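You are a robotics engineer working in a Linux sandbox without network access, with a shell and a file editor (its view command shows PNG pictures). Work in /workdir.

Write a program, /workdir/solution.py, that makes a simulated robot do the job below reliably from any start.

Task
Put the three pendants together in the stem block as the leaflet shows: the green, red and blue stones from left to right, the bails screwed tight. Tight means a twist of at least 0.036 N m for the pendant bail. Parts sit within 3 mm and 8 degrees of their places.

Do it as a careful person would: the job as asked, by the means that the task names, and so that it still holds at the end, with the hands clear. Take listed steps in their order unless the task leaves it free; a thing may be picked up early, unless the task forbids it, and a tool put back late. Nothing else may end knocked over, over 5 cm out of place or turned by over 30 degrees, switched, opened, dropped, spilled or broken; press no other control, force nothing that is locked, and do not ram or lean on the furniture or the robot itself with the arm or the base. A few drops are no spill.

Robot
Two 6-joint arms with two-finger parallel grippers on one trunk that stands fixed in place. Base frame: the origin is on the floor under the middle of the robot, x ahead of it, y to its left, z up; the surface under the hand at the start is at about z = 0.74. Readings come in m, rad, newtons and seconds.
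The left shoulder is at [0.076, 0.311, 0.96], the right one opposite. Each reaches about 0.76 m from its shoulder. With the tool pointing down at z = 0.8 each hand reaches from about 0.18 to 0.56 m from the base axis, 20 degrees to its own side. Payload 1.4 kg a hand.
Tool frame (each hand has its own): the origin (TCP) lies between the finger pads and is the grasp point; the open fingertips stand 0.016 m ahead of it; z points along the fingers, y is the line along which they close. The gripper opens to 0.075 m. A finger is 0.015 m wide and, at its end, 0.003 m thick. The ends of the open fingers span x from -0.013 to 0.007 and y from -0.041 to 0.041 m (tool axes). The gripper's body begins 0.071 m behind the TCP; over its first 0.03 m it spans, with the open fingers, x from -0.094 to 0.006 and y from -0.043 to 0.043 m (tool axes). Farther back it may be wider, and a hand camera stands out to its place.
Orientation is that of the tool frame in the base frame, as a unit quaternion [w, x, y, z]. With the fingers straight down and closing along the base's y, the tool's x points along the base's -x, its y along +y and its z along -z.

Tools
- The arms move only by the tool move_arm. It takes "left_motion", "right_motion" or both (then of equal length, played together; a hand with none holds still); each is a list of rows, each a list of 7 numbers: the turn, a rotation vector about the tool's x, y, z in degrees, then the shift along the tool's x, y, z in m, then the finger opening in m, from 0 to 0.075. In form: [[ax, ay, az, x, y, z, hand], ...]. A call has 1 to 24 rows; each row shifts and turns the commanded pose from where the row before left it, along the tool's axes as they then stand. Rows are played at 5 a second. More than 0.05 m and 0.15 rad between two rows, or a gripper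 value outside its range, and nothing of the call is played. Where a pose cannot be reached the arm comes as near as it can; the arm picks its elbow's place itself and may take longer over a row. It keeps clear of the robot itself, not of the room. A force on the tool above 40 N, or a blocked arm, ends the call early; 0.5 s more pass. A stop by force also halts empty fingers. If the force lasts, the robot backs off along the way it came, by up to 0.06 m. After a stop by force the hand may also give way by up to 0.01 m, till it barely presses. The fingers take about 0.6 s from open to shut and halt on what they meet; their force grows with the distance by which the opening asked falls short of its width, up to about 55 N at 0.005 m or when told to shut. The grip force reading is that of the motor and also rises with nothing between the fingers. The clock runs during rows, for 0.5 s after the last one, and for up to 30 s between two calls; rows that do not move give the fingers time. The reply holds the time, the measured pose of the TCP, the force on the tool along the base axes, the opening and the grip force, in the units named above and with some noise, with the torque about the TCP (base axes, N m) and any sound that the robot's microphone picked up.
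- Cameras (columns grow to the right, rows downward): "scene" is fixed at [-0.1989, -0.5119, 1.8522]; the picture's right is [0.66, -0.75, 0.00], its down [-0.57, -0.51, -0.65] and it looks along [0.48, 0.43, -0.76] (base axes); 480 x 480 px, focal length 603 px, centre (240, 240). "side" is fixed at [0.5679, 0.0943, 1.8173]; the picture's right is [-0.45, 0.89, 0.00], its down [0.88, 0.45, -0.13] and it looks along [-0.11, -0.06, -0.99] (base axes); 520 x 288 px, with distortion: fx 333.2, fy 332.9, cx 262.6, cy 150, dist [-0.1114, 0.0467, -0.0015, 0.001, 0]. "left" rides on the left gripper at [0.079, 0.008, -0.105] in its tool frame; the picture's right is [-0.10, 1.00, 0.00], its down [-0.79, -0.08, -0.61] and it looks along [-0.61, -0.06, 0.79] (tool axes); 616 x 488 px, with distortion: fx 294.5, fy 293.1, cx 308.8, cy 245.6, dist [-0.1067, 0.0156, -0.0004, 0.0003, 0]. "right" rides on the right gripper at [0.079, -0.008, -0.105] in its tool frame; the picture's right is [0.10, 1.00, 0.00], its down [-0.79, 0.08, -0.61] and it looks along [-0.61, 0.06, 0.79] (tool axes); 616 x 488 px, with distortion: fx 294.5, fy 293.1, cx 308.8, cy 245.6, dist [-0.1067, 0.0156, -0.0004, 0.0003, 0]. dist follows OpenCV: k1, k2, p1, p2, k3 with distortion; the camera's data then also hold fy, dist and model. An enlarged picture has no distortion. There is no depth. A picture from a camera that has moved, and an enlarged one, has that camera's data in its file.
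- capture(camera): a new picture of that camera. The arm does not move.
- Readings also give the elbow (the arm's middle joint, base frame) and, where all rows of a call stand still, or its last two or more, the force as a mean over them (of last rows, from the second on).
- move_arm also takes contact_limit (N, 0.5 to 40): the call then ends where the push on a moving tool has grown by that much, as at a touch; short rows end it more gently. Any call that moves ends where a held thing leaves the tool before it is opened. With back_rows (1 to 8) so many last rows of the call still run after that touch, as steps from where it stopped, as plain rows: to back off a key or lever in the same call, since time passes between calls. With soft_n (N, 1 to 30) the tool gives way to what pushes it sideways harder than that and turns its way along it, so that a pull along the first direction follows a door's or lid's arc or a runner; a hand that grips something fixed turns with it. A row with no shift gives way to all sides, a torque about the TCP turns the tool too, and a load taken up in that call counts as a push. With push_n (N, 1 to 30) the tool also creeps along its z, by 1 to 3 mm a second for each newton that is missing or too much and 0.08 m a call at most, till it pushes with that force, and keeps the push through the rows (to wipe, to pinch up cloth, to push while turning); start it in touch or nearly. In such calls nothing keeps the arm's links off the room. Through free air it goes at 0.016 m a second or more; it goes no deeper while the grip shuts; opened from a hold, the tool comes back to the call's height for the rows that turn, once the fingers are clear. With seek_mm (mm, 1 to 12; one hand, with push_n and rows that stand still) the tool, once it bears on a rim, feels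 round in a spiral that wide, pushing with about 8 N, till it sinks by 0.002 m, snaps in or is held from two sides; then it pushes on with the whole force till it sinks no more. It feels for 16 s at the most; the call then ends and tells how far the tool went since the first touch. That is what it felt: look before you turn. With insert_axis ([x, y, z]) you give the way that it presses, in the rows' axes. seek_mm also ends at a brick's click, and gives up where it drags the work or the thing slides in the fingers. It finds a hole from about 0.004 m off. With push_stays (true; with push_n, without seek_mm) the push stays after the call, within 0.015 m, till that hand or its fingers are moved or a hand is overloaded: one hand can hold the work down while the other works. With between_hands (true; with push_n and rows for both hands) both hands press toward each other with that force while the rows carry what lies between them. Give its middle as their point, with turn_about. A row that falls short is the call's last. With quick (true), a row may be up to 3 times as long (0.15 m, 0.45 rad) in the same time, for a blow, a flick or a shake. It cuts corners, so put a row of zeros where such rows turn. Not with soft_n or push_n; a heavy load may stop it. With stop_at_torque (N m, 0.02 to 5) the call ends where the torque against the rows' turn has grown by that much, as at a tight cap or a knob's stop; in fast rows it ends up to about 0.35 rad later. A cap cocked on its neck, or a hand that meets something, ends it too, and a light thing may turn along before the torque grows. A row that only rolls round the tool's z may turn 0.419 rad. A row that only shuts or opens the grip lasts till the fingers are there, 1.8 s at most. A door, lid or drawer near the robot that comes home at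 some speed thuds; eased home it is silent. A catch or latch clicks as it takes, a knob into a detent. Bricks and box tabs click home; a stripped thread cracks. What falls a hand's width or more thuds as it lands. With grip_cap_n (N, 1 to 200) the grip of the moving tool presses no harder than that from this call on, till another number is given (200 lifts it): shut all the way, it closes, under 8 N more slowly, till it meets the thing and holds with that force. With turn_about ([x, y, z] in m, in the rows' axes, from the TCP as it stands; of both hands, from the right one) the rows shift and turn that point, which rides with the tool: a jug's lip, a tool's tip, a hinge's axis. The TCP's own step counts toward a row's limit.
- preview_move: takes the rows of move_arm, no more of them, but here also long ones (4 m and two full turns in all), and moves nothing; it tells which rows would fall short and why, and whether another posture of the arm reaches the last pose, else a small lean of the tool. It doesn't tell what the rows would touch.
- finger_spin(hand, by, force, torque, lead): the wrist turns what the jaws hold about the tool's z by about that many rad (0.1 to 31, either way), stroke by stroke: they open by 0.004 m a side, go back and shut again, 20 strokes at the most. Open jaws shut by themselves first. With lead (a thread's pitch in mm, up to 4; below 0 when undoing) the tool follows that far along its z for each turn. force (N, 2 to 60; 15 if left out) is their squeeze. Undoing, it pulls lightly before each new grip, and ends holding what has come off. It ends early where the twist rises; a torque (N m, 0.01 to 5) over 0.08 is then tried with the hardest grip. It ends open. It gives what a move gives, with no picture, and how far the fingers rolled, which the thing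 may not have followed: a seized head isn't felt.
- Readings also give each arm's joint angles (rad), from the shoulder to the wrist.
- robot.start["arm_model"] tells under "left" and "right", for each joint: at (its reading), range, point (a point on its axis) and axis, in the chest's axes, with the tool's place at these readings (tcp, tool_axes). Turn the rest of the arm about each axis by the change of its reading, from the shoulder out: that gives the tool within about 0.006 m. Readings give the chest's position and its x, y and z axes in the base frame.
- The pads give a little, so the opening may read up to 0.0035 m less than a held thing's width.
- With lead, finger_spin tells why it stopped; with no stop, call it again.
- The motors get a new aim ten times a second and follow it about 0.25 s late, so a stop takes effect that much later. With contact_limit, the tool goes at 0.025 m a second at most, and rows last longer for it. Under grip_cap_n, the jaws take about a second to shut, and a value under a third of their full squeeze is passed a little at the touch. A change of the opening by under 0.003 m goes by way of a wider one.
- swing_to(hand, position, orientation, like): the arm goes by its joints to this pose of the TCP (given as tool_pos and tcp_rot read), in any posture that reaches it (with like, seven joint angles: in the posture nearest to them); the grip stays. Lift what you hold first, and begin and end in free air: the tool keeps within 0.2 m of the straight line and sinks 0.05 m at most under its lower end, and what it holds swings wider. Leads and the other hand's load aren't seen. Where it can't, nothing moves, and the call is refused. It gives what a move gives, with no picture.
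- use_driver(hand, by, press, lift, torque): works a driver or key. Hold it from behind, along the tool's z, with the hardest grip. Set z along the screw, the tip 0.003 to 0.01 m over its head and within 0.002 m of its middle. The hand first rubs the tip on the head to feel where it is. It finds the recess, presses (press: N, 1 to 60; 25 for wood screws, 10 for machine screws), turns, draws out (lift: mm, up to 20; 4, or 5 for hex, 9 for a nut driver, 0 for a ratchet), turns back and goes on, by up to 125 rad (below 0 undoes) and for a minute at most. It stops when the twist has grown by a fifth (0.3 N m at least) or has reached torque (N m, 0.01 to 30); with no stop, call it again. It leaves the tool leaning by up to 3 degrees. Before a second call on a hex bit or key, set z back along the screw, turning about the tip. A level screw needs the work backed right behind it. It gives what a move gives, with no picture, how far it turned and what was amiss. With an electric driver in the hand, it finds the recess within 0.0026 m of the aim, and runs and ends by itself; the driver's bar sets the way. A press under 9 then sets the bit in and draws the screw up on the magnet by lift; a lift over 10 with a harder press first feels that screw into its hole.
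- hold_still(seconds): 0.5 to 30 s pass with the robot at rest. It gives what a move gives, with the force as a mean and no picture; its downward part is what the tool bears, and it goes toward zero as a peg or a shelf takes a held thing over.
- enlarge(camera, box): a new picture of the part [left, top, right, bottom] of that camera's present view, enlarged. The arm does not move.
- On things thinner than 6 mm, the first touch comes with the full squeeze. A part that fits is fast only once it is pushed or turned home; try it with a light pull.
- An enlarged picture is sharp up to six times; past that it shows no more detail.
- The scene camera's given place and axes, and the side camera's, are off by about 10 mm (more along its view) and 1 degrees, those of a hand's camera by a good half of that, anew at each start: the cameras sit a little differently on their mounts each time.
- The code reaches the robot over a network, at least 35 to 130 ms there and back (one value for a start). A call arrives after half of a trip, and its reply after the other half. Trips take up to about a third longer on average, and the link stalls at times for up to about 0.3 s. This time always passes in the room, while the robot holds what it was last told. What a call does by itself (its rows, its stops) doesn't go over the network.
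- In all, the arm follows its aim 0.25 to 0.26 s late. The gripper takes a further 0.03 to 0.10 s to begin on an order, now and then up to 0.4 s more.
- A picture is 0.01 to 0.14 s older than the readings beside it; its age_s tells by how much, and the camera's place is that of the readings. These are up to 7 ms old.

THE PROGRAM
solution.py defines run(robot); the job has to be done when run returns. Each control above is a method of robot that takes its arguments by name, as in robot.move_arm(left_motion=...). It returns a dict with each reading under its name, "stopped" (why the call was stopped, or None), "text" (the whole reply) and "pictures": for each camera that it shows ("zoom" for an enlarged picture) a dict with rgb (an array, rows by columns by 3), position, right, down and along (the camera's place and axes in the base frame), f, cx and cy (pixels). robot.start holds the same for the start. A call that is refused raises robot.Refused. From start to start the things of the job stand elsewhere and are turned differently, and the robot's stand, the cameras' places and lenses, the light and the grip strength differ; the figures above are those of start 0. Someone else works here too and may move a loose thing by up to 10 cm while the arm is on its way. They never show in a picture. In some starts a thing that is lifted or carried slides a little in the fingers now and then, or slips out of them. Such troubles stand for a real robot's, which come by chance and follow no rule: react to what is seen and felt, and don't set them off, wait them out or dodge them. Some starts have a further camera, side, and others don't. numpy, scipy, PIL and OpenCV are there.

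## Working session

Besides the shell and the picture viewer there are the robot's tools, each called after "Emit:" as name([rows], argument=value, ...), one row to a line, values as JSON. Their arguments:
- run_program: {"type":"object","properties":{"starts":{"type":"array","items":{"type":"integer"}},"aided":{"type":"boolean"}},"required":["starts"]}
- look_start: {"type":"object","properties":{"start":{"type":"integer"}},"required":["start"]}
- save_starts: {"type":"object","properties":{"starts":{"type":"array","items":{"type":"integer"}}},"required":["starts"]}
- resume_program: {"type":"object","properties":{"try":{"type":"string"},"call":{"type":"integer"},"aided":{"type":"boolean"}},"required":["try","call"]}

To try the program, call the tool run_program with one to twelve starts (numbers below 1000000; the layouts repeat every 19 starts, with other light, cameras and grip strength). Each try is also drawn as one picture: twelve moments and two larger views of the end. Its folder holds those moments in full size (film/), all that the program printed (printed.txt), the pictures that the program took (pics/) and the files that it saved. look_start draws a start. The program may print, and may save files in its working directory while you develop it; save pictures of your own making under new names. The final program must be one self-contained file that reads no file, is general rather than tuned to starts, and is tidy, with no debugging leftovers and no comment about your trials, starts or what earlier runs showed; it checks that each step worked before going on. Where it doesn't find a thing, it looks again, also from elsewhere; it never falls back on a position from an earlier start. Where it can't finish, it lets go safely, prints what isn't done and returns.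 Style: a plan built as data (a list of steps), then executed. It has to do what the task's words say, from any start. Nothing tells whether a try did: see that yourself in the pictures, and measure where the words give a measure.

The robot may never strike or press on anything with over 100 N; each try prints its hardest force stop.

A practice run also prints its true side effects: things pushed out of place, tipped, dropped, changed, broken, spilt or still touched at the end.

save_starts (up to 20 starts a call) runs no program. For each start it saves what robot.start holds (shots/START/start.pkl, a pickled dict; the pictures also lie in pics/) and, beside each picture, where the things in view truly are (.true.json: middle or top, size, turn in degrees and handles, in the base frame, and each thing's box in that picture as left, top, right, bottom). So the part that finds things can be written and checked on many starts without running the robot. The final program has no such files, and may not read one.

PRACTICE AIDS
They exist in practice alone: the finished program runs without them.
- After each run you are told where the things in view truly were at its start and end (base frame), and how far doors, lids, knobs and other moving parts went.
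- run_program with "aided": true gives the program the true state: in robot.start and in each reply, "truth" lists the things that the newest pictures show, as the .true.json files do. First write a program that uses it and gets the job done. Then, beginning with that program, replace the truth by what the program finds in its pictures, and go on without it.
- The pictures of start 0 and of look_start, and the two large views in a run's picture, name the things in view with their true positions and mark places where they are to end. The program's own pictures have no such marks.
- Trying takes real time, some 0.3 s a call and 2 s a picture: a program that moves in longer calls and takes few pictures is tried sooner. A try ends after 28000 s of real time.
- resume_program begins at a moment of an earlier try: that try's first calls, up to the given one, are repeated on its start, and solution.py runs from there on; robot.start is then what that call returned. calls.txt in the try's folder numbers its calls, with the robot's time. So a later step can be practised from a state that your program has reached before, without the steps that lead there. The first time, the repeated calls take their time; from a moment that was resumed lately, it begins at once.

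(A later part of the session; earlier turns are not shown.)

Emit:
run_program(starts=[190,192,193,194,195,196,197,200,202,203,205,207], aided=true)

```text
start 190: the program ran to its end; ended at 2108 s after 1202 calls; force stops 0; side effects: none; picture: runs/029_start190/film.png
truly, at the start (base frame, m): stem block middle [0.436, 0.025, 0.75], turned 36.0 degrees; pendant stem middle [0.584, 0.328, 0.774], turned -82.0 degrees; pierced dome middle [0.519, 0.319, 0.765], turned -82.0 degrees; green stone bead middle [0.45, 0.3, 0.755], turned 54.0 degrees; pierced dome middle [0.577, -0.156, 0.767], turned -92.0 degrees; pendant stem middle [0.594, 0.259, 0.774], turned -82.0 degrees; pierced dome middle [0.529, 0.25, 0.765], turned -82.0 degrees; red stone bead middle [0.436, 0.22, 0.755], turned 158.0 degrees; pierced dome middle [0.575, -0.226, 0.767], turned -92.0 degrees; pendant stem middle [0.603, 0.189, 0.774], turned -82.0 degrees; pierced dome middle [0.539, 0.18, 0.765], turned -82.0 degrees; blue stone bead middle [0.577, 0.213, 0.755], turned 0.0 degrees; pierced dome middle [0.572, -0.296, 0.767], turned -92.0 degrees; pendant bail middle [0.473, -0.242, 0.761], turned 63.0 degrees; pendant bail middle [0.409, -0.268, 0.746], turned 90.0 degrees; pendant bail middle [0.472, -0.389, 0.752], turned 55.0 degrees
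truly, at the end (base frame, m): stem block middle [0.319, 0.007, 0.75], turned -84.0 degrees; pendant stem middle [0.312, 0.077, 0.774], turned 95.0 degrees; pierced dome middle [0.312, 0.076, 0.779], turned 135.0 degrees; pierced dome middle [0.313, 0.077, 0.788], turned -31.0 degrees; pendant stem middle [0.32, 0.007, 0.774], turned -178.0 degrees; pierced dome middle [0.32, 0.007, 0.779], turned -180.0 degrees; red stone bead middle [0.32, 0.007, 0.783], turned 25.0 degrees; pierced dome middle [0.32, 0.007, 0.788], turned 120.0 degrees; pendant stem middle [0.328, -0.063, 0.774], turned -170.0 degrees; pierced dome middle [0.327, -0.063, 0.779], turned -146.0 degrees; blue stone bead middle [0.327, -0.063, 0.783], turned -162.0 degrees; pierced dome middle [0.328, -0.063, 0.788], turned -161.0 degrees; pendant bail middle [0.32, 0.007, 0.805], turned -80.0 degrees; pendant bail middle [0.312, 0.077, 0.805], turned -66.0 degrees; pendant bail middle [0.328, -0.063, 0.805], turned 107.0 degrees; polishing cloth middle [0.536, 0.596, 0.757], its own corners [[0.471, 0.656, 0.752], [0.449, 0.583, 0.75], [0.599, 0.576, 0.741], [0.587, 0.693, 0.741]], 25% lying open
 226 TROUBLE the block is not where it was
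 895 TROUBLE the left arm stopped: stopped in row 4 (left hand): the torque grew by the amount asked; the comm
 901 TROUBLE the left arm stopped: stopped in row 4 (left hand): the torque grew by the amount asked; the comm
1033 TROUBLE the left arm stopped: stopped in row 4 (left hand): the torque grew by the amount asked; the comm
1039 TROUBLE the left arm stopped: stopped in row 5 (left hand): the torque grew by the amount asked; the comm
1174 TROUBLE the right arm stopped: stopped in row 3 (right hand): the torque grew by the amount asked; the co

start 192: the program ran to its end; ended at 1315 s after 716 calls; force stops 0; side effects: none; picture: runs/029_start192/film.png
truly, at the start (base frame, m): stem block middle [0.493, 0.011, 0.75], turned -84.0 degrees; pendant stem middle [0.595, 0.34, 0.774], turned -90.0 degrees; pierced dome middle [0.53, 0.34, 0.765], turned -90.0 degrees; green stone bead middle [0.619, 0.135, 0.746], turned 34.0 degrees; pierced dome middle [0.563, -0.178, 0.767], turned -88.0 degrees; pendant stem middle [0.595, 0.27, 0.774], turned -90.0 degrees; pierced dome middle [0.53, 0.27, 0.765], turned -90.0 degrees; red stone bead middle [0.429, 0.094, 0.746], turned 46.0 degrees; pierced dome middle [0.565, -0.248, 0.767], turned -88.0 degrees; pendant stem middle [0.595, 0.2, 0.774], turned -90.0 degrees; pierced dome middle [0.53, 0.2, 0.765], turned -90.0 degrees; blue stone bead middle [0.416, 0.228, 0.746], turned -115.0 degrees; pierced dome middle [0.567, -0.318, 0.767], turned -88.0 degrees; pendant bail middle [0.444, -0.119, 0.746], turned 0.0 degrees; pendant bail middle [0.373, -0.208, 0.752], turned 165.0 degrees; pendant bail middle [0.377, -0.28, 0.752], turned 37.0 degrees
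truly, at the end (base frame, m): stem block middle [0.317, -0.024, 0.75], turned -93.0 degrees; pendant stem middle [0.322, 0.046, 0.774], turned -93.0 degrees; pierced dome middle [0.322, 0.047, 0.779], turned -63.0 degrees; pierced dome middle [0.321, 0.047, 0.788], turned -79.0 degrees; pendant stem middle [0.318, -0.024, 0.774], turned 177.0 degrees; pierced dome middle [0.318, -0.024, 0.779], turned -108.0 degrees; red stone bead middle [0.317, -0.024, 0.783], turned 27.0 degrees; pierced dome middle [0.318, -0.024, 0.788], turned -153.0 degrees; pendant stem middle [0.314, -0.094, 0.774], turned 177.0 degrees; pierced dome middle [0.315, -0.093, 0.779], turned -122.0 degrees; blue stone bead middle [0.315, -0.094, 0.783], turned 92.0 degrees; pierced dome middle [0.567, -0.318, 0.767], turned -88.0 degrees; pendant bail middle [0.444, -0.119, 0.746], turned 0.0 degrees; pendant bail middle [0.373, -0.208, 0.752], turned 165.0 degrees; pendant bail middle [0.377, -0.28, 0.752], turned 37.0 degrees; stone board middle [0.53, 0.269, 0.752], turned -90.0 degrees
Stopped, since the right upper dome is not where it was. Not done: fit the right upper dome; fit the left bail; fit the middle bail; fit the right bail; tighten the left bail; tighten the middle bail; tighten the right bail; check the pendant with the left bail; check the pendant with the middle bail; check the pendant with the right bail; take the hands away
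 543 TROUBLE the right upper dome is not where it was
 600 TROUBLE the right upper dome is not where it was
 657 TROUBLE the right upper dome is not where it was
 712 TROUBLE the right upper dome is not where it was

start 193: the program ran to its end; ended at 2077 s after 1168 calls; force stops 0; side effects: none; picture: runs/029_start193/film.png
truly, at the start (base frame, m): stem block middle [0.541, 0.055, 0.75], turned 23.0 degrees; pendant stem middle [0.609, 0.447, 0.774], turned -96.0 degrees; pierced dome middle [0.544, 0.453, 0.765], turned -96.0 degrees; green stone bead middle [0.556, 0.194, 0.746], turned 18.0 degrees; pierced dome middle [0.59, -0.083, 0.767], turned -94.0 degrees; pendant stem middle [0.602, 0.377, 0.774], turned -96.0 degrees; pierced dome middle [0.537, 0.384, 0.765], turned -96.0 degrees; red stone bead middle [0.459, 0.167, 0.746], turned 110.0 degrees; pierced dome middle [0.585, -0.153, 0.767], turned -94.0 degrees; pendant stem middle [0.595, 0.307, 0.774], turned -96.0 degrees; pierced dome middle [0.53, 0.314, 0.765], turned -96.0 degrees; blue stone bead middle [0.429, 0.393, 0.746], turned -165.0 degrees; pierced dome middle [0.58, -0.222, 0.767], turned -94.0 degrees; pendant bail middle [0.369, -0.081, 0.752], turned 131.0 degrees; pendant bail middle [0.405, -0.213, 0.752], turned 161.0 degrees; pendant bail middle [0.42, -0.29, 0.752], turned -157.0 degrees
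truly, at the end (base frame, m): stem block middle [0.296, 0.029, 0.75], turned -88.0 degrees; pendant stem middle [0.294, 0.099, 0.774], turned 2.0 degrees; pierced dome middle [0.295, 0.099, 0.779], turned 85.0 degrees; pierced dome middle [0.294, 0.099, 0.788], turned 70.0 degrees; pendant stem middle [0.297, 0.029, 0.774], turned -91.0 degrees; pierced dome middle [0.297, 0.03, 0.779], turned 99.0 degrees; red stone bead middle [0.297, 0.029, 0.783], turned 15.0 degrees; pierced dome middle [0.297, 0.03, 0.788], turned -111.0 degrees; pendant stem middle [0.299, -0.041, 0.774], turned -174.0 degrees; pierced dome middle [0.299, -0.041, 0.779], turned 43.0 degrees; blue stone bead middle [0.299, -0.041, 0.783], turned -167.0 degrees; pierced dome middle [0.299, -0.041, 0.788], turned -137.0 degrees; pendant bail middle [0.297, 0.029, 0.805], turned 164.0 degrees; pendant bail middle [0.299, -0.041, 0.805], turned 174.0 degrees; stone board middle [0.537, 0.383, 0.752], turned -96.0 degrees; polishing cloth middle [0.536, 0.696, 0.757], its own corners [[0.471, 0.756, 0.752], [0.449, 0.683, 0.75], [0.599, 0.676, 0.741], [0.587, 0.793, 0.741]], 25% lying open
 855 TROUBLE the left arm stopped: stopped in row 4 (left hand): the torque grew by the amount asked; the comm
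 861 TROUBLE the left arm stopped: stopped in row 5 (left hand): the torque grew by the amount asked; the comm
 993 TROUBLE the left arm stopped: stopped in row 5 (left hand): the torque grew by the amount asked; the comm
 999 TROUBLE the left arm stopped: stopped in row 7 (left hand): the torque grew by the amount asked; the comm
1141 TROUBLE the right arm stopped: stopped in row 7 (right hand): the torque grew by the amount asked; the co
1147 TROUBLE the right arm stopped: stopped in row 4 (right hand): the torque grew by the amount asked; the co

start 194: the program ran to its end; ended at 1927 s after 1127 calls; force stops 0; side effects: none; picture: runs/029_start194/film.png
truly, at the start (base frame, m): stem block middle [0.506, -0.061, 0.75], turned -164.0 degrees; pendant stem middle [0.598, 0.346, 0.774], turned -104.0 degrees; pierced dome middle [0.535, 0.361, 0.765], turned -104.0 degrees; green stone bead middle [0.47, 0.075, 0.746], turned 57.0 degrees; pierced dome middle [0.571, -0.205, 0.767], turned -90.0 degrees; pendant stem middle [0.581, 0.278, 0.774], turned -104.0 degrees; pierced dome middle [0.518, 0.294, 0.765], turned -104.0 degrees; red stone bead middle [0.69, 0.307, 0.746], turned 120.0 degrees; pierced dome middle [0.571, -0.275, 0.767], turned -90.0 degrees; pendant stem middle [0.564, 0.21, 0.774], turned -104.0 degrees; pierced dome middle [0.501, 0.226, 0.765], turned -104.0 degrees; blue stone bead middle [0.578, 0.121, 0.746], turned 126.0 degrees; pierced dome middle [0.571, -0.345, 0.767], turned -90.0 degrees; pendant bail middle [0.411, -0.253, 0.746], turned 95.0 degrees; pendant bail middle [0.393, -0.249, 0.752], turned -62.0 degrees; pendant bail middle [0.399, -0.364, 0.752], turned 66.0 degrees
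truly, at the end (base frame, m): stem block middle [0.31, -0.006, 0.75], turned -96.0 degrees; pendant stem middle [0.318, 0.063, 0.774], turned -9.0 degrees; pierced dome middle [0.318, 0.062, 0.779], turned -78.0 degrees; green stone bead middle [0.318, 0.063, 0.783], turned 137.0 degrees; pierced dome middle [0.318, 0.063, 0.788], turned -36.0 degrees; pendant stem middle [0.31, -0.007, 0.774], turned -93.0 degrees; pierced dome middle [0.31, -0.006, 0.779], turned -126.0 degrees; red stone bead middle [0.311, -0.006, 0.783], turned 23.0 degrees; pierced dome middle [0.31, -0.006, 0.788], turned 144.0 degrees; pendant stem middle [0.303, -0.076, 0.774], turned 170.0 degrees; pierced dome middle [0.302, -0.076, 0.779], turned -165.0 degrees; blue stone bead middle [0.302, -0.076, 0.783], turned -75.0 degrees; pierced dome middle [0.302, -0.076, 0.788], turned 44.0 degrees; pendant bail middle [0.31, -0.007, 0.805], turned -42.0 degrees; pendant bail middle [0.318, 0.063, 0.805], turned 17.0 degrees; pendant bail middle [0.303, -0.076, 0.805], turned 37.0 degrees
 822 TROUBLE the left arm stopped: stopped in row 4 (left hand): the torque grew by the amount asked; the comm
 828 TROUBLE the left arm stopped: stopped in row 4 (left hand): the torque grew by the amount asked; the comm
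 960 TROUBLE the left arm stopped: stopped in row 4 (left hand): the torque grew by the amount asked; the comm
 966 TROUBLE the left arm stopped: stopped in row 7 (left hand): the torque grew by the amount asked; the comm
1101 TROUBLE the right arm stopped: stopped in row 5 (right hand): the torque grew by the amount asked; the co
1107 TROUBLE the right arm stopped: stopped in row 4 (right hand): the torque grew by the amount asked; the co

start 195: the program ran to its end; ended at 2233 s after 1310 calls; force stops 0; side effects: none; picture: runs/029_start195/film.png
truly, at the start (base frame, m): stem block middle [0.539, 0.128, 0.75], turned 37.0 degrees; pendant stem middle [0.595, 0.44, 0.774], turned -90.0 degrees; pierced dome middle [0.53, 0.44, 0.765], turned -90.0 degrees; green stone bead middle [0.38, 0.134, 0.746], turned -34.0 degrees; pierced dome middle [0.573, -0.08, 0.767], turned -89.0 degrees; pendant stem middle [0.595, 0.37, 0.774], turned -90.0 degrees; pierced dome middle [0.53, 0.37, 0.765], turned -90.0 degrees; red stone bead middle [0.587, 0.263, 0.755], turned 172.0 degrees; pierced dome middle [0.575, -0.15, 0.767], turned -89.0 degrees; pendant stem middle [0.595, 0.3, 0.774], turned -90.0 degrees; pierced dome middle [0.53, 0.3, 0.765], turned -90.0 degrees; blue stone bead middle [0.482, 0.491, 0.746], turned -14.0 degrees; pierced dome middle [0.576, -0.219, 0.767], turned -89.0 degrees; pendant bail middle [0.498, -0.054, 0.761], turned -83.0 degrees; pendant bail middle [0.416, -0.208, 0.746], turned -10.0 degrees; pendant bail middle [0.471, -0.289, 0.752], turned 143.0 degrees
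truly, at the end (base frame, m): stem block middle [0.306, 0.024, 0.75], turned -83.0 degrees; pendant stem middle [0.299, 0.093, 0.774], turned -86.0 degrees; pierced dome middle [0.298, 0.093, 0.779], turned -58.0 degrees; green stone bead middle [0.299, 0.093, 0.783], turned -41.0 degrees; pierced dome middle [0.299, 0.093, 0.788], turned 91.0 degrees; pendant stem middle [0.307, 0.023, 0.774], turned -174.0 degrees; pierced dome middle [0.307, 0.023, 0.779], turned -71.0 degrees; red stone bead middle [0.306, 0.024, 0.783], turned -150.0 degrees; pierced dome middle [0.307, 0.023, 0.788], turned -102.0 degrees; pendant stem middle [0.315, -0.046, 0.774], turned -177.0 degrees; pierced dome middle [0.315, -0.046, 0.779], turned -141.0 degrees; blue stone bead middle [0.314, -0.046, 0.783], turned 149.0 degrees; pierced dome middle [0.315, -0.046, 0.788], turned -126.0 degrees; pendant bail middle [0.299, 0.093, 0.805], turned 72.0 degrees; pendant bail middle [0.307, 0.023, 0.805], turned 43.0 degrees; pendant bail middle [0.315, -0.046, 0.805], turned -146.0 degrees
 751 TROUBLE the middle bail does not go in
1004 TROUBLE the left arm stopped: stopped in row 3 (left hand): the torque grew by the amount asked; the comm
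1010 TROUBLE the left arm stopped: stopped in row 4 (left hand): the torque grew by the amount asked; the comm
1142 TROUBLE the left arm stopped: stopped in row 4 (left hand): the torque grew by the amount asked; the comm
1148 TROUBLE the left arm stopped: stopped in row 4 (left hand): the torque grew by the amount asked; the comm
1283 TROUBLE the right arm stopped: stopped in row 6 (right hand): the torque grew by the amount asked; the co

start 196: the program ran to its end; ended at 2063 s after 1204 calls; force stops 0; side effects: none; picture: runs/029_start196/film.png
truly, at the start (base frame, m): stem block middle [0.556, -0.008, 0.75], turned 119.0 degrees; pendant stem middle [0.602, 0.335, 0.774], turned -89.0 degrees; pierced dome middle [0.537, 0.334, 0.765], turned -89.0 degrees; green stone bead middle [0.395, 0.341, 0.746], turned 152.0 degrees; pierced dome middle [0.57, -0.18, 0.767], turned -90.0 degrees; pendant stem middle [0.603, 0.265, 0.774], turned -89.0 degrees; pierced dome middle [0.538, 0.264, 0.765], turned -89.0 degrees; red stone bead middle [0.451, 0.009, 0.746], turned 162.0 degrees; pierced dome middle [0.57, -0.25, 0.767], turned -90.0 degrees; pendant stem middle [0.604, 0.195, 0.774], turned -89.0 degrees; pierced dome middle [0.539, 0.194, 0.765], turned -89.0 degrees; blue stone bead middle [0.452, 0.366, 0.755], turned 62.0 degrees; pierced dome middle [0.57, -0.32, 0.767], turned -90.0 degrees; pendant bail middle [0.422, -0.175, 0.752], turned 63.0 degrees; pendant bail middle [0.416, -0.278, 0.752], turned -34.0 degrees; pendant bail middle [0.567, -0.385, 0.752], turned 96.0 degrees
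truly, at the end (base frame, m): stem block middle [0.312, 0.016, 0.75], turned -91.0 degrees; pendant stem middle [0.314, 0.086, 0.774], turned -95.0 degrees; pierced dome middle [0.314, 0.086, 0.779], turned -59.0 degrees; green stone bead middle [0.314, 0.086, 0.783], turned 81.0 degrees; pierced dome middle [0.314, 0.086, 0.788], turned -71.0 degrees; pendant stem middle [0.312, 0.016, 0.774], turned 176.0 degrees; pierced dome middle [0.312, 0.016, 0.779], turned -89.0 degrees; red stone bead middle [0.312, 0.016, 0.783], turned -164.0 degrees; pierced dome middle [0.312, 0.016, 0.788], turned -105.0 degrees; pendant stem middle [0.311, -0.054, 0.774], turned 176.0 degrees; pierced dome middle [0.311, -0.055, 0.779], turned -122.0 degrees; blue stone bead middle [0.31, -0.054, 0.783], turned -38.0 degrees; pierced dome middle [0.311, -0.054, 0.788], turned -168.0 degrees; pendant bail middle [0.314, 0.086, 0.805], turned 110.0 degrees; pendant bail middle [0.312, 0.016, 0.805], turned -29.0 degrees; pendant bail middle [0.311, -0.054, 0.805], turned -40.0 degrees
 893 TROUBLE the left arm stopped: stopped in row 7 (left hand): the torque grew by the amount asked; the comm
 899 TROUBLE the left arm stopped: stopped in row 4 (left hand): the torque grew by the amount asked; the comm
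 905 TROUBLE the left arm stopped: stopped in row 4 (left hand): the torque grew by the amount asked; the comm
1037 TROUBLE the left arm stopped: stopped in row 3 (left hand): the torque grew by the amount asked; the comm
1043 TROUBLE the left arm stopped: stopped in row 3 (left hand): the torque grew by the amount asked; the comm
1177 TROUBLE the right arm stopped: stopped in row 4 (right hand): the torque grew by the amount asked; the co

start 197: the program ran to its end; ended at 1880 s after 1097 calls; force stops 0; side effects: none; picture: runs/029_start197/film.png
truly, at the start (base frame, m): stem block middle [0.434, 0.025, 0.75], turned 23.0 degrees; pendant stem middle [0.612, 0.356, 0.774], turned -95.0 degrees; pierced dome middle [0.548, 0.362, 0.765], turned -95.0 degrees; green stone bead middle [0.473, -0.056, 0.746], turned 101.0 degrees; pierced dome middle [0.58, -0.179, 0.767], turned -87.0 degrees; pendant stem middle [0.607, 0.287, 0.774], turned -95.0 degrees; pierced dome middle [0.542, 0.292, 0.765], turned -95.0 degrees; red stone bead middle [0.543, -0.032, 0.746], turned 162.0 degrees; pierced dome middle [0.583, -0.248, 0.767], turned -87.0 degrees; pendant stem middle [0.601, 0.217, 0.774], turned -95.0 degrees; pierced dome middle [0.536, 0.222, 0.765], turned -95.0 degrees; blue stone bead middle [0.606, 0.126, 0.746], turned 110.0 degrees; pierced dome middle [0.586, -0.318, 0.767], turned -87.0 degrees; pendant bail middle [0.394, -0.219, 0.752], turned 116.0 degrees; pendant bail middle [0.516, -0.252, 0.761], turned -129.0 degrees; pendant bail middle [0.474, -0.286, 0.761], turned -52.0 degrees
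truly, at the end (base frame, m): stem block middle [0.319, 0.018, 0.75], turned -81.0 degrees; pendant stem middle [0.309, 0.088, 0.774], turned -175.0 degrees; pierced dome middle [0.31, 0.088, 0.779], turned 101.0 degrees; green stone bead middle [0.309, 0.087, 0.783], turned 130.0 degrees; pierced dome middle [0.309, 0.088, 0.788], turned -31.0 degrees; pendant stem middle [0.319, 0.018, 0.774], turned -175.0 degrees; pierced dome middle [0.319, 0.019, 0.779], turned 150.0 degrees; red stone bead middle [0.319, 0.019, 0.783], turned -9.0 degrees; pierced dome middle [0.319, 0.019, 0.788], turned 0.0 degrees; pendant stem middle [0.33, -0.051, 0.774], turned -175.0 degrees; pierced dome middle [0.33, -0.051, 0.779], turned -168.0 degrees; blue stone bead middle [0.329, -0.051, 0.783], turned 26.0 degrees; pierced dome middle [0.33, -0.051, 0.788], turned 12.0 degrees; pendant bail middle [0.319, 0.018, 0.805], turned -42.0 degrees; pendant bail middle [0.309, 0.088, 0.805], turned 117.0 degrees; pendant bail middle [0.33, -0.051, 0.805], turned 161.0 degrees
 772 TROUBLE the left arm stopped: stopped in row 4 (left hand): the torque grew by the amount asked; the comm
 785 TROUBLE the left arm stopped: stopped in row 4 (left hand): the torque grew by the amount asked; the comm
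 910 TROUBLE the left arm stopped: stopped in row 12 (left hand): the held thing left the tool; the commanded 
 930 TROUBLE the left arm stopped: stopped in row 6 (left hand): the torque grew by the amount asked; the comm
 936 TROUBLE the left arm stopped: stopped in row 4 (left hand): the torque grew by the amount asked; the comm
1070 TROUBLE the right arm stopped: stopped in row 3 (right hand): the torque grew by the amount asked; the co

start 200: the program ran to its end; ended at 2423 s after 1377 calls; force stops 1, the hardest at 40 N; side effects: none; picture: runs/029_start200/film.png
truly, at the start (base frame, m): stem block middle [0.499, 0.009, 0.75], turned -87.0 degrees; pendant stem middle [0.591, 0.362, 0.774], turned -80.0 degrees; pierced dome middle [0.527, 0.351, 0.765], turned -80.0 degrees; green stone bead middle [0.542, 0.065, 0.746], turned -80.0 degrees; pierced dome middle [0.555, -0.177, 0.767], turned -90.0 degrees; pendant stem middle [0.603, 0.293, 0.774], turned -80.0 degrees; pierced dome middle [0.539, 0.282, 0.765], turned -80.0 degrees; red stone bead middle [0.446, 0.363, 0.755], turned 118.0 degrees; pierced dome middle [0.555, -0.247, 0.767], turned -90.0 degrees; pendant stem middle [0.615, 0.224, 0.774], turned -80.0 degrees; pierced dome middle [0.551, 0.213, 0.765], turned -80.0 degrees; blue stone bead middle [0.433, -0.005, 0.746], turned -10.0 degrees; pierced dome middle [0.556, -0.317, 0.767], turned -90.0 degrees; pendant bail middle [0.557, -0.116, 0.746], turned -179.0 degrees; pendant bail middle [0.493, -0.309, 0.761], turned -123.0 degrees; pendant bail middle [0.447, -0.382, 0.746], turned 13.0 degrees
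truly, at the end (base frame, m): stem block middle [0.305, 0.02, 0.75], turned -86.0 degrees; pendant stem middle [0.3, 0.09, 0.774], turned -179.0 degrees; pierced dome middle [0.3, 0.09, 0.779], turned 120.0 degrees; green stone bead middle [0.299, 0.09, 0.783], turned -154.0 degrees; pierced dome middle [0.3, 0.09, 0.788], turned -30.0 degrees; pendant stem middle [0.305, 0.02, 0.774], turned -179.0 degrees; pierced dome middle [0.306, 0.021, 0.779], turned -75.0 degrees; pierced dome middle [0.305, 0.02, 0.788], turned -3.0 degrees; pendant stem middle [0.31, -0.049, 0.774], turned -179.0 degrees; pierced dome middle [0.31, -0.05, 0.779], turned 71.0 degrees; blue stone bead middle [0.311, -0.05, 0.783], turned 62.0 degrees; pierced dome middle [0.31, -0.05, 0.788], turned 41.0 degrees; pendant bail middle [0.3, 0.09, 0.805], turned 114.0 degrees; pendant bail middle [0.31, -0.049, 0.805], turned 147.0 degrees; pendant bail middle [0.305, 0.02, 0.805], turned 9.0 degrees; dome board middle [0.515, -0.248, 0.756], turned -90.0 degrees
 149 TROUBLE the left arm stopped: stopped in row 2 (left hand): the force on the tool passed its limit at 40 
1071 TROUBLE the left arm stopped: stopped in row 3 (left hand): the torque grew by the amount asked; the comm
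1077 TROUBLE the left arm stopped: stopped in row 4 (left hand): the torque grew by the amount asked; the comm
1209 TROUBLE the left arm stopped: stopped in row 4 (left hand): the torque grew by the amount asked; the comm
1215 TROUBLE the left arm stopped: stopped in row 5 (left hand): the torque grew by the amount asked; the comm
1350 TROUBLE the right arm stopped: stopped in row 4 (right hand): the torque grew by the amount asked; the co

start 202: the program ran to its end; ended at 1908 s after 1103 calls; force stops 0; side effects: none; picture: runs/029_start202/film.png
truly, at the start (base frame, m): stem block middle [0.502, 0.105, 0.75], turned 177.0 degrees; pendant stem middle [0.6, 0.447, 0.774], turned -95.0 degrees; pierced dome middle [0.535, 0.452, 0.765], turned -95.0 degrees; green stone bead middle [0.614, 0.184, 0.746], turned -118.0 degrees; pierced dome middle [0.582, -0.11, 0.767], turned -86.0 degrees; pendant stem middle [0.594, 0.377, 0.774], turned -95.0 degrees; pierced dome middle [0.529, 0.383, 0.765], turned -95.0 degrees; red stone bead middle [0.443, 0.403, 0.755], turned 92.0 degrees; pierced dome middle [0.586, -0.18, 0.767], turned -86.0 degrees; pendant stem middle [0.588, 0.307, 0.774], turned -95.0 degrees; pierced dome middle [0.523, 0.313, 0.765], turned -95.0 degrees; blue stone bead middle [0.459, 0.17, 0.746], turned 41.0 degrees; pierced dome middle [0.591, -0.249, 0.767], turned -86.0 degrees; pendant bail middle [0.412, -0.006, 0.752], turned -139.0 degrees; pendant bail middle [0.398, -0.108, 0.752], turned 167.0 degrees; pendant bail middle [0.415, -0.243, 0.752], turned 22.0 degrees
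truly, at the end (base frame, m): stem block middle [0.316, 0.024, 0.75], turned -92.0 degrees; pendant stem middle [0.319, 0.093, 0.774], turned -5.0 degrees; pierced dome middle [0.319, 0.094, 0.779], turned 80.0 degrees; pierced dome middle [0.319, 0.093, 0.788], turned 174.0 degrees; pendant stem middle [0.316, 0.024, 0.774], turned -5.0 degrees; pierced dome middle [0.317, 0.023, 0.779], turned 138.0 degrees; red stone bead middle [0.316, 0.024, 0.783], turned 120.0 degrees; pierced dome middle [0.317, 0.024, 0.788], turned 138.0 degrees; pendant stem middle [0.314, -0.046, 0.774], turned 175.0 degrees; pierced dome middle [0.314, -0.046, 0.779], turned -174.0 degrees; blue stone bead middle [0.314, -0.046, 0.783], turned 153.0 degrees; pierced dome middle [0.314, -0.047, 0.788], turned -131.0 degrees; pendant bail middle [0.319, 0.093, 0.805], turned 68.0 degrees; pendant bail middle [0.316, 0.024, 0.805], turned 124.0 degrees; pendant bail middle [0.314, -0.046, 0.805], turned -3.0 degrees; stone board middle [0.53, 0.383, 0.752], turned -95.0 degrees
 798 TROUBLE the left arm stopped: stopped in row 3 (left hand): the torque grew by the amount asked; the comm
 804 TROUBLE the left arm stopped: stopped in row 4 (left hand): the torque grew by the amount asked; the comm
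 936 TROUBLE the left arm stopped: stopped in row 6 (left hand): the torque grew by the amount asked; the comm
 942 TROUBLE the left arm stopped: stopped in row 7 (left hand): the torque grew by the amount asked; the comm
1077 TROUBLE the right arm stopped: stopped in row 5 (right hand): the torque grew by the amount asked; the co
1083 TROUBLE the right arm stopped: stopped in row 6 (right hand): the torque grew by the amount asked; the co

start 203: the program ran to its end; ended at 2098 s after 1161 calls; force stops 0; side effects: none; picture: runs/029_start203/film.png
truly, at the start (base frame, m): stem block middle [0.352, 0.121, 0.75], turned -47.0 degrees; pendant stem middle [0.606, 0.459, 0.774], turned -91.0 degrees; pierced dome middle [0.541, 0.461, 0.765], turned -91.0 degrees; green stone bead middle [0.414, 0.316, 0.746], turned -35.0 degrees; pierced dome middle [0.584, -0.126, 0.767], turned -98.0 degrees; pendant stem middle [0.604, 0.389, 0.774], turned -91.0 degrees; pierced dome middle [0.539, 0.391, 0.765], turned -91.0 degrees; red stone bead middle [0.607, 0.038, 0.746], turned -177.0 degrees; pierced dome middle [0.574, -0.196, 0.767], turned -98.0 degrees; pendant stem middle [0.603, 0.319, 0.774], turned -91.0 degrees; pierced dome middle [0.538, 0.321, 0.765], turned -91.0 degrees; blue stone bead middle [0.638, 0.409, 0.755], turned 27.0 degrees; pierced dome middle [0.564, -0.265, 0.767], turned -98.0 degrees; pendant bail middle [0.502, 0.012, 0.752], turned 118.0 degrees; pendant bail middle [0.453, -0.021, 0.752], turned -4.0 degrees; pendant bail middle [0.523, -0.218, 0.761], turned 69.0 degrees
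truly, at the end (base frame, m): stem block middle [0.302, 0.014, 0.75], turned -84.0 degrees; pendant stem middle [0.295, 0.083, 0.774], turned -177.0 degrees; pierced dome middle [0.294, 0.083, 0.779], turned 86.0 degrees; green stone bead middle [0.294, 0.083, 0.783], turned -94.0 degrees; pierced dome middle [0.295, 0.083, 0.788], turned 71.0 degrees; pendant stem middle [0.303, 0.014, 0.774], turned -177.0 degrees; pierced dome middle [0.302, 0.014, 0.779], turned 56.0 degrees; pierced dome middle [0.303, 0.014, 0.788], turned 118.0 degrees; pendant stem middle [0.31, -0.056, 0.774], turned -178.0 degrees; pierced dome middle [0.31, -0.055, 0.779], turned 177.0 degrees; blue stone bead middle [0.31, -0.055, 0.783], turned -145.0 degrees; pierced dome middle [0.31, -0.055, 0.788], turned 57.0 degrees; pendant bail middle [0.303, 0.014, 0.805], turned 104.0 degrees; pendant bail middle [0.295, 0.083, 0.805], turned 9.0 degrees; pendant bail middle [0.31, -0.056, 0.805], turned 114.0 degrees; stone board middle [0.539, 0.389, 0.752], turned -92.0 degrees
 849 TROUBLE the left arm stopped: stopped in row 5 (left hand): the torque grew by the amount asked; the comm
 855 TROUBLE the left arm stopped: stopped in row 5 (left hand): the torque grew by the amount asked; the comm
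 987 TROUBLE the left arm stopped: stopped in row 4 (left hand): the torque grew by the amount asked; the comm
 993 TROUBLE the left arm stopped: stopped in row 4 (left hand): the torque grew by the amount asked; the comm
1127 TROUBLE the right arm stopped: stopped in row 7 (right hand): the torque grew by the amount asked; the co
1133 TROUBLE the right arm stopped: stopped in row 4 (right hand): the torque grew by the amount asked; the co

start 205: the program ran to its end; ended at 1910 s after 1111 calls; force stops 0; side effects: none; picture: runs/029_start205/film.png
truly, at the start (base frame, m): stem block middle [0.509, -0.041, 0.75], turned 167.0 degrees; pendant stem middle [0.614, 0.267, 0.774], turned -92.0 degrees; pierced dome middle [0.55, 0.269, 0.765], turned -92.0 degrees; green stone bead middle [0.522, 0.381, 0.746], turned -16.0 degrees; pierced dome middle [0.579, -0.235, 0.767], turned -89.0 degrees; pendant stem middle [0.612, 0.197, 0.774], turned -92.0 degrees; pierced dome middle [0.547, 0.199, 0.765], turned -92.0 degrees; red stone bead middle [0.501, 0.228, 0.755], turned -76.0 degrees; pierced dome middle [0.58, -0.305, 0.767], turned -89.0 degrees; pendant stem middle [0.61, 0.127, 0.774], turned -92.0 degrees; pierced dome middle [0.545, 0.129, 0.765], turned -92.0 degrees; blue stone bead middle [0.446, 0.052, 0.746], turned -168.0 degrees; pierced dome middle [0.581, -0.375, 0.767], turned -89.0 degrees; pendant bail middle [0.525, -0.12, 0.752], turned -43.0 degrees; pendant bail middle [0.415, -0.239, 0.752], turned 88.0 degrees; pendant bail middle [0.367, -0.272, 0.752], turned 162.0 degrees
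truly, at the end (base frame, m): stem block middle [0.302, -0.021, 0.75], turned -97.0 degrees; pierced dome middle [0.312, 0.048, 0.779], turned -41.0 degrees; green stone bead middle [0.312, 0.048, 0.783], turned 2.0 degrees; pierced dome middle [0.312, 0.048, 0.788], turned -71.0 degrees; pierced dome middle [0.303, -0.022, 0.779], turned -176.0 degrees; red stone bead middle [0.303, -0.022, 0.783], turned -79.0 degrees; pierced dome middle [0.302, -0.022, 0.788], turned -117.0 degrees; pendant stem middle [0.294, -0.091, 0.774], turned 169.0 degrees; pierced dome middle [0.294, -0.091, 0.779], turned 81.0 degrees; blue stone bead middle [0.294, -0.091, 0.783], turned -7.0 degrees; pierced dome middle [0.294, -0.091, 0.788], turned -156.0 degrees; pendant bail middle [0.312, 0.048, 0.805], turned -152.0 degrees; pendant bail middle [0.303, -0.021, 0.805], turned 33.0 degrees; pendant bail middle [0.294, -0.091, 0.805], turned 126.0 degrees; dome board middle [0.54, -0.305, 0.756], turned -89.0 degrees; polishing cloth middle [0.536, 0.547, 0.757], its own corners [[0.471, 0.606, 0.752], [0.448, 0.533, 0.75], [0.599, 0.527, 0.741], [0.587, 0.643, 0.741]], 25% lying open
 780 TROUBLE the left arm stopped: stopped in row 4 (left hand): the torque grew by the amount asked; the comm
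 800 TROUBLE the left arm stopped: stopped in row 3 (left hand): the torque grew by the amount asked; the comm
 806 TROUBLE the left arm stopped: stopped in row 5 (left hand): the torque grew by the amount asked; the comm
 938 TROUBLE the left arm stopped: stopped in row 4 (left hand): the torque grew by the amount asked; the comm
 944 TROUBLE the left arm stopped: stopped in row 7 (left hand): the torque grew by the amount asked; the comm
 950 TROUBLE the left arm stopped: stopped in row 4 (left hand): the torque grew by the amount asked; the comm

start 207: the program ran to its end; ended at 1942 s after 1089 calls; force stops 0; side effects: none; picture: runs/029_start207/film.png
truly, at the start (base frame, m): stem block middle [0.483, -0.056, 0.75], turned 10.0 degrees; pendant stem middle [0.583, 0.354, 0.774], turned -90.0 degrees; pierced dome middle [0.518, 0.354, 0.765], turned -90.0 degrees; green stone bead middle [0.387, 0.392, 0.746], turned -65.0 degrees; pierced dome middle [0.567, -0.167, 0.767], turned -89.0 degrees; pendant stem middle [0.584, 0.284, 0.774], turned -90.0 degrees; pierced dome middle [0.519, 0.284, 0.765], turned -90.0 degrees; red stone bead middle [0.391, 0.041, 0.746], turned 136.0 degrees; pierced dome middle [0.569, -0.237, 0.767], turned -89.0 degrees; pendant stem middle [0.584, 0.214, 0.774], turned -90.0 degrees; pierced dome middle [0.519, 0.214, 0.765], turned -90.0 degrees; blue stone bead middle [0.541, 0.143, 0.746], turned 170.0 degrees; pierced dome middle [0.57, -0.307, 0.767], turned -89.0 degrees; pendant bail middle [0.383, -0.237, 0.752], turned 98.0 degrees; pendant bail middle [0.384, -0.271, 0.752], turned -157.0 degrees; pendant bail middle [0.543, -0.371, 0.752], turned -172.0 degrees
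truly, at the end (base frame, m): stem block middle [0.32, -0.005, 0.75], turned -86.0 degrees; pendant stem middle [0.316, 0.065, 0.774], turned -89.0 degrees; pierced dome middle [0.316, 0.065, 0.779], turned 118.0 degrees; green stone bead middle [0.316, 0.065, 0.783], turned -159.0 degrees; pierced dome middle [0.316, 0.065, 0.788], turned -92.0 degrees; pendant stem middle [0.32, -0.005, 0.774], turned -179.0 degrees; pierced dome middle [0.321, -0.005, 0.779], turned -177.0 degrees; red stone bead middle [0.32, -0.005, 0.783], turned 108.0 degrees; pierced dome middle [0.321, -0.005, 0.788], turned -117.0 degrees; pendant stem middle [0.325, -0.075, 0.774], turned -180.0 degrees; pierced dome middle [0.325, -0.075, 0.779], turned -144.0 degrees; blue stone bead middle [0.325, -0.075, 0.783], turned 150.0 degrees; pierced dome middle [0.325, -0.075, 0.788], turned -144.0 degrees; pendant bail middle [0.316, 0.065, 0.805], turned 157.0 degrees; pendant bail middle [0.325, -0.075, 0.805], turned 171.0 degrees; pendant bail middle [0.32, -0.005, 0.805], turned -127.0 degrees
 783 TROUBLE the left arm stopped: stopped in row 4 (left hand): the torque grew by the amount asked; the comm
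 789 TROUBLE the left arm stopped: stopped in row 4 (left hand): the torque grew by the amount asked; the comm
 921 TROUBLE the left arm stopped: stopped in row 3 (left hand): the torque grew by the amount asked; the comm
 927 TROUBLE the left arm stopped: stopped in row 4 (left hand): the torque grew by the amount asked; the comm
1062 TROUBLE the right arm stopped: stopped in row 3 (right hand): the torque grew by the amount asked; the co
1068 TROUBLE the right arm stopped: stopped in row 4 (right hand): the torque grew by the amount asked; the co
```

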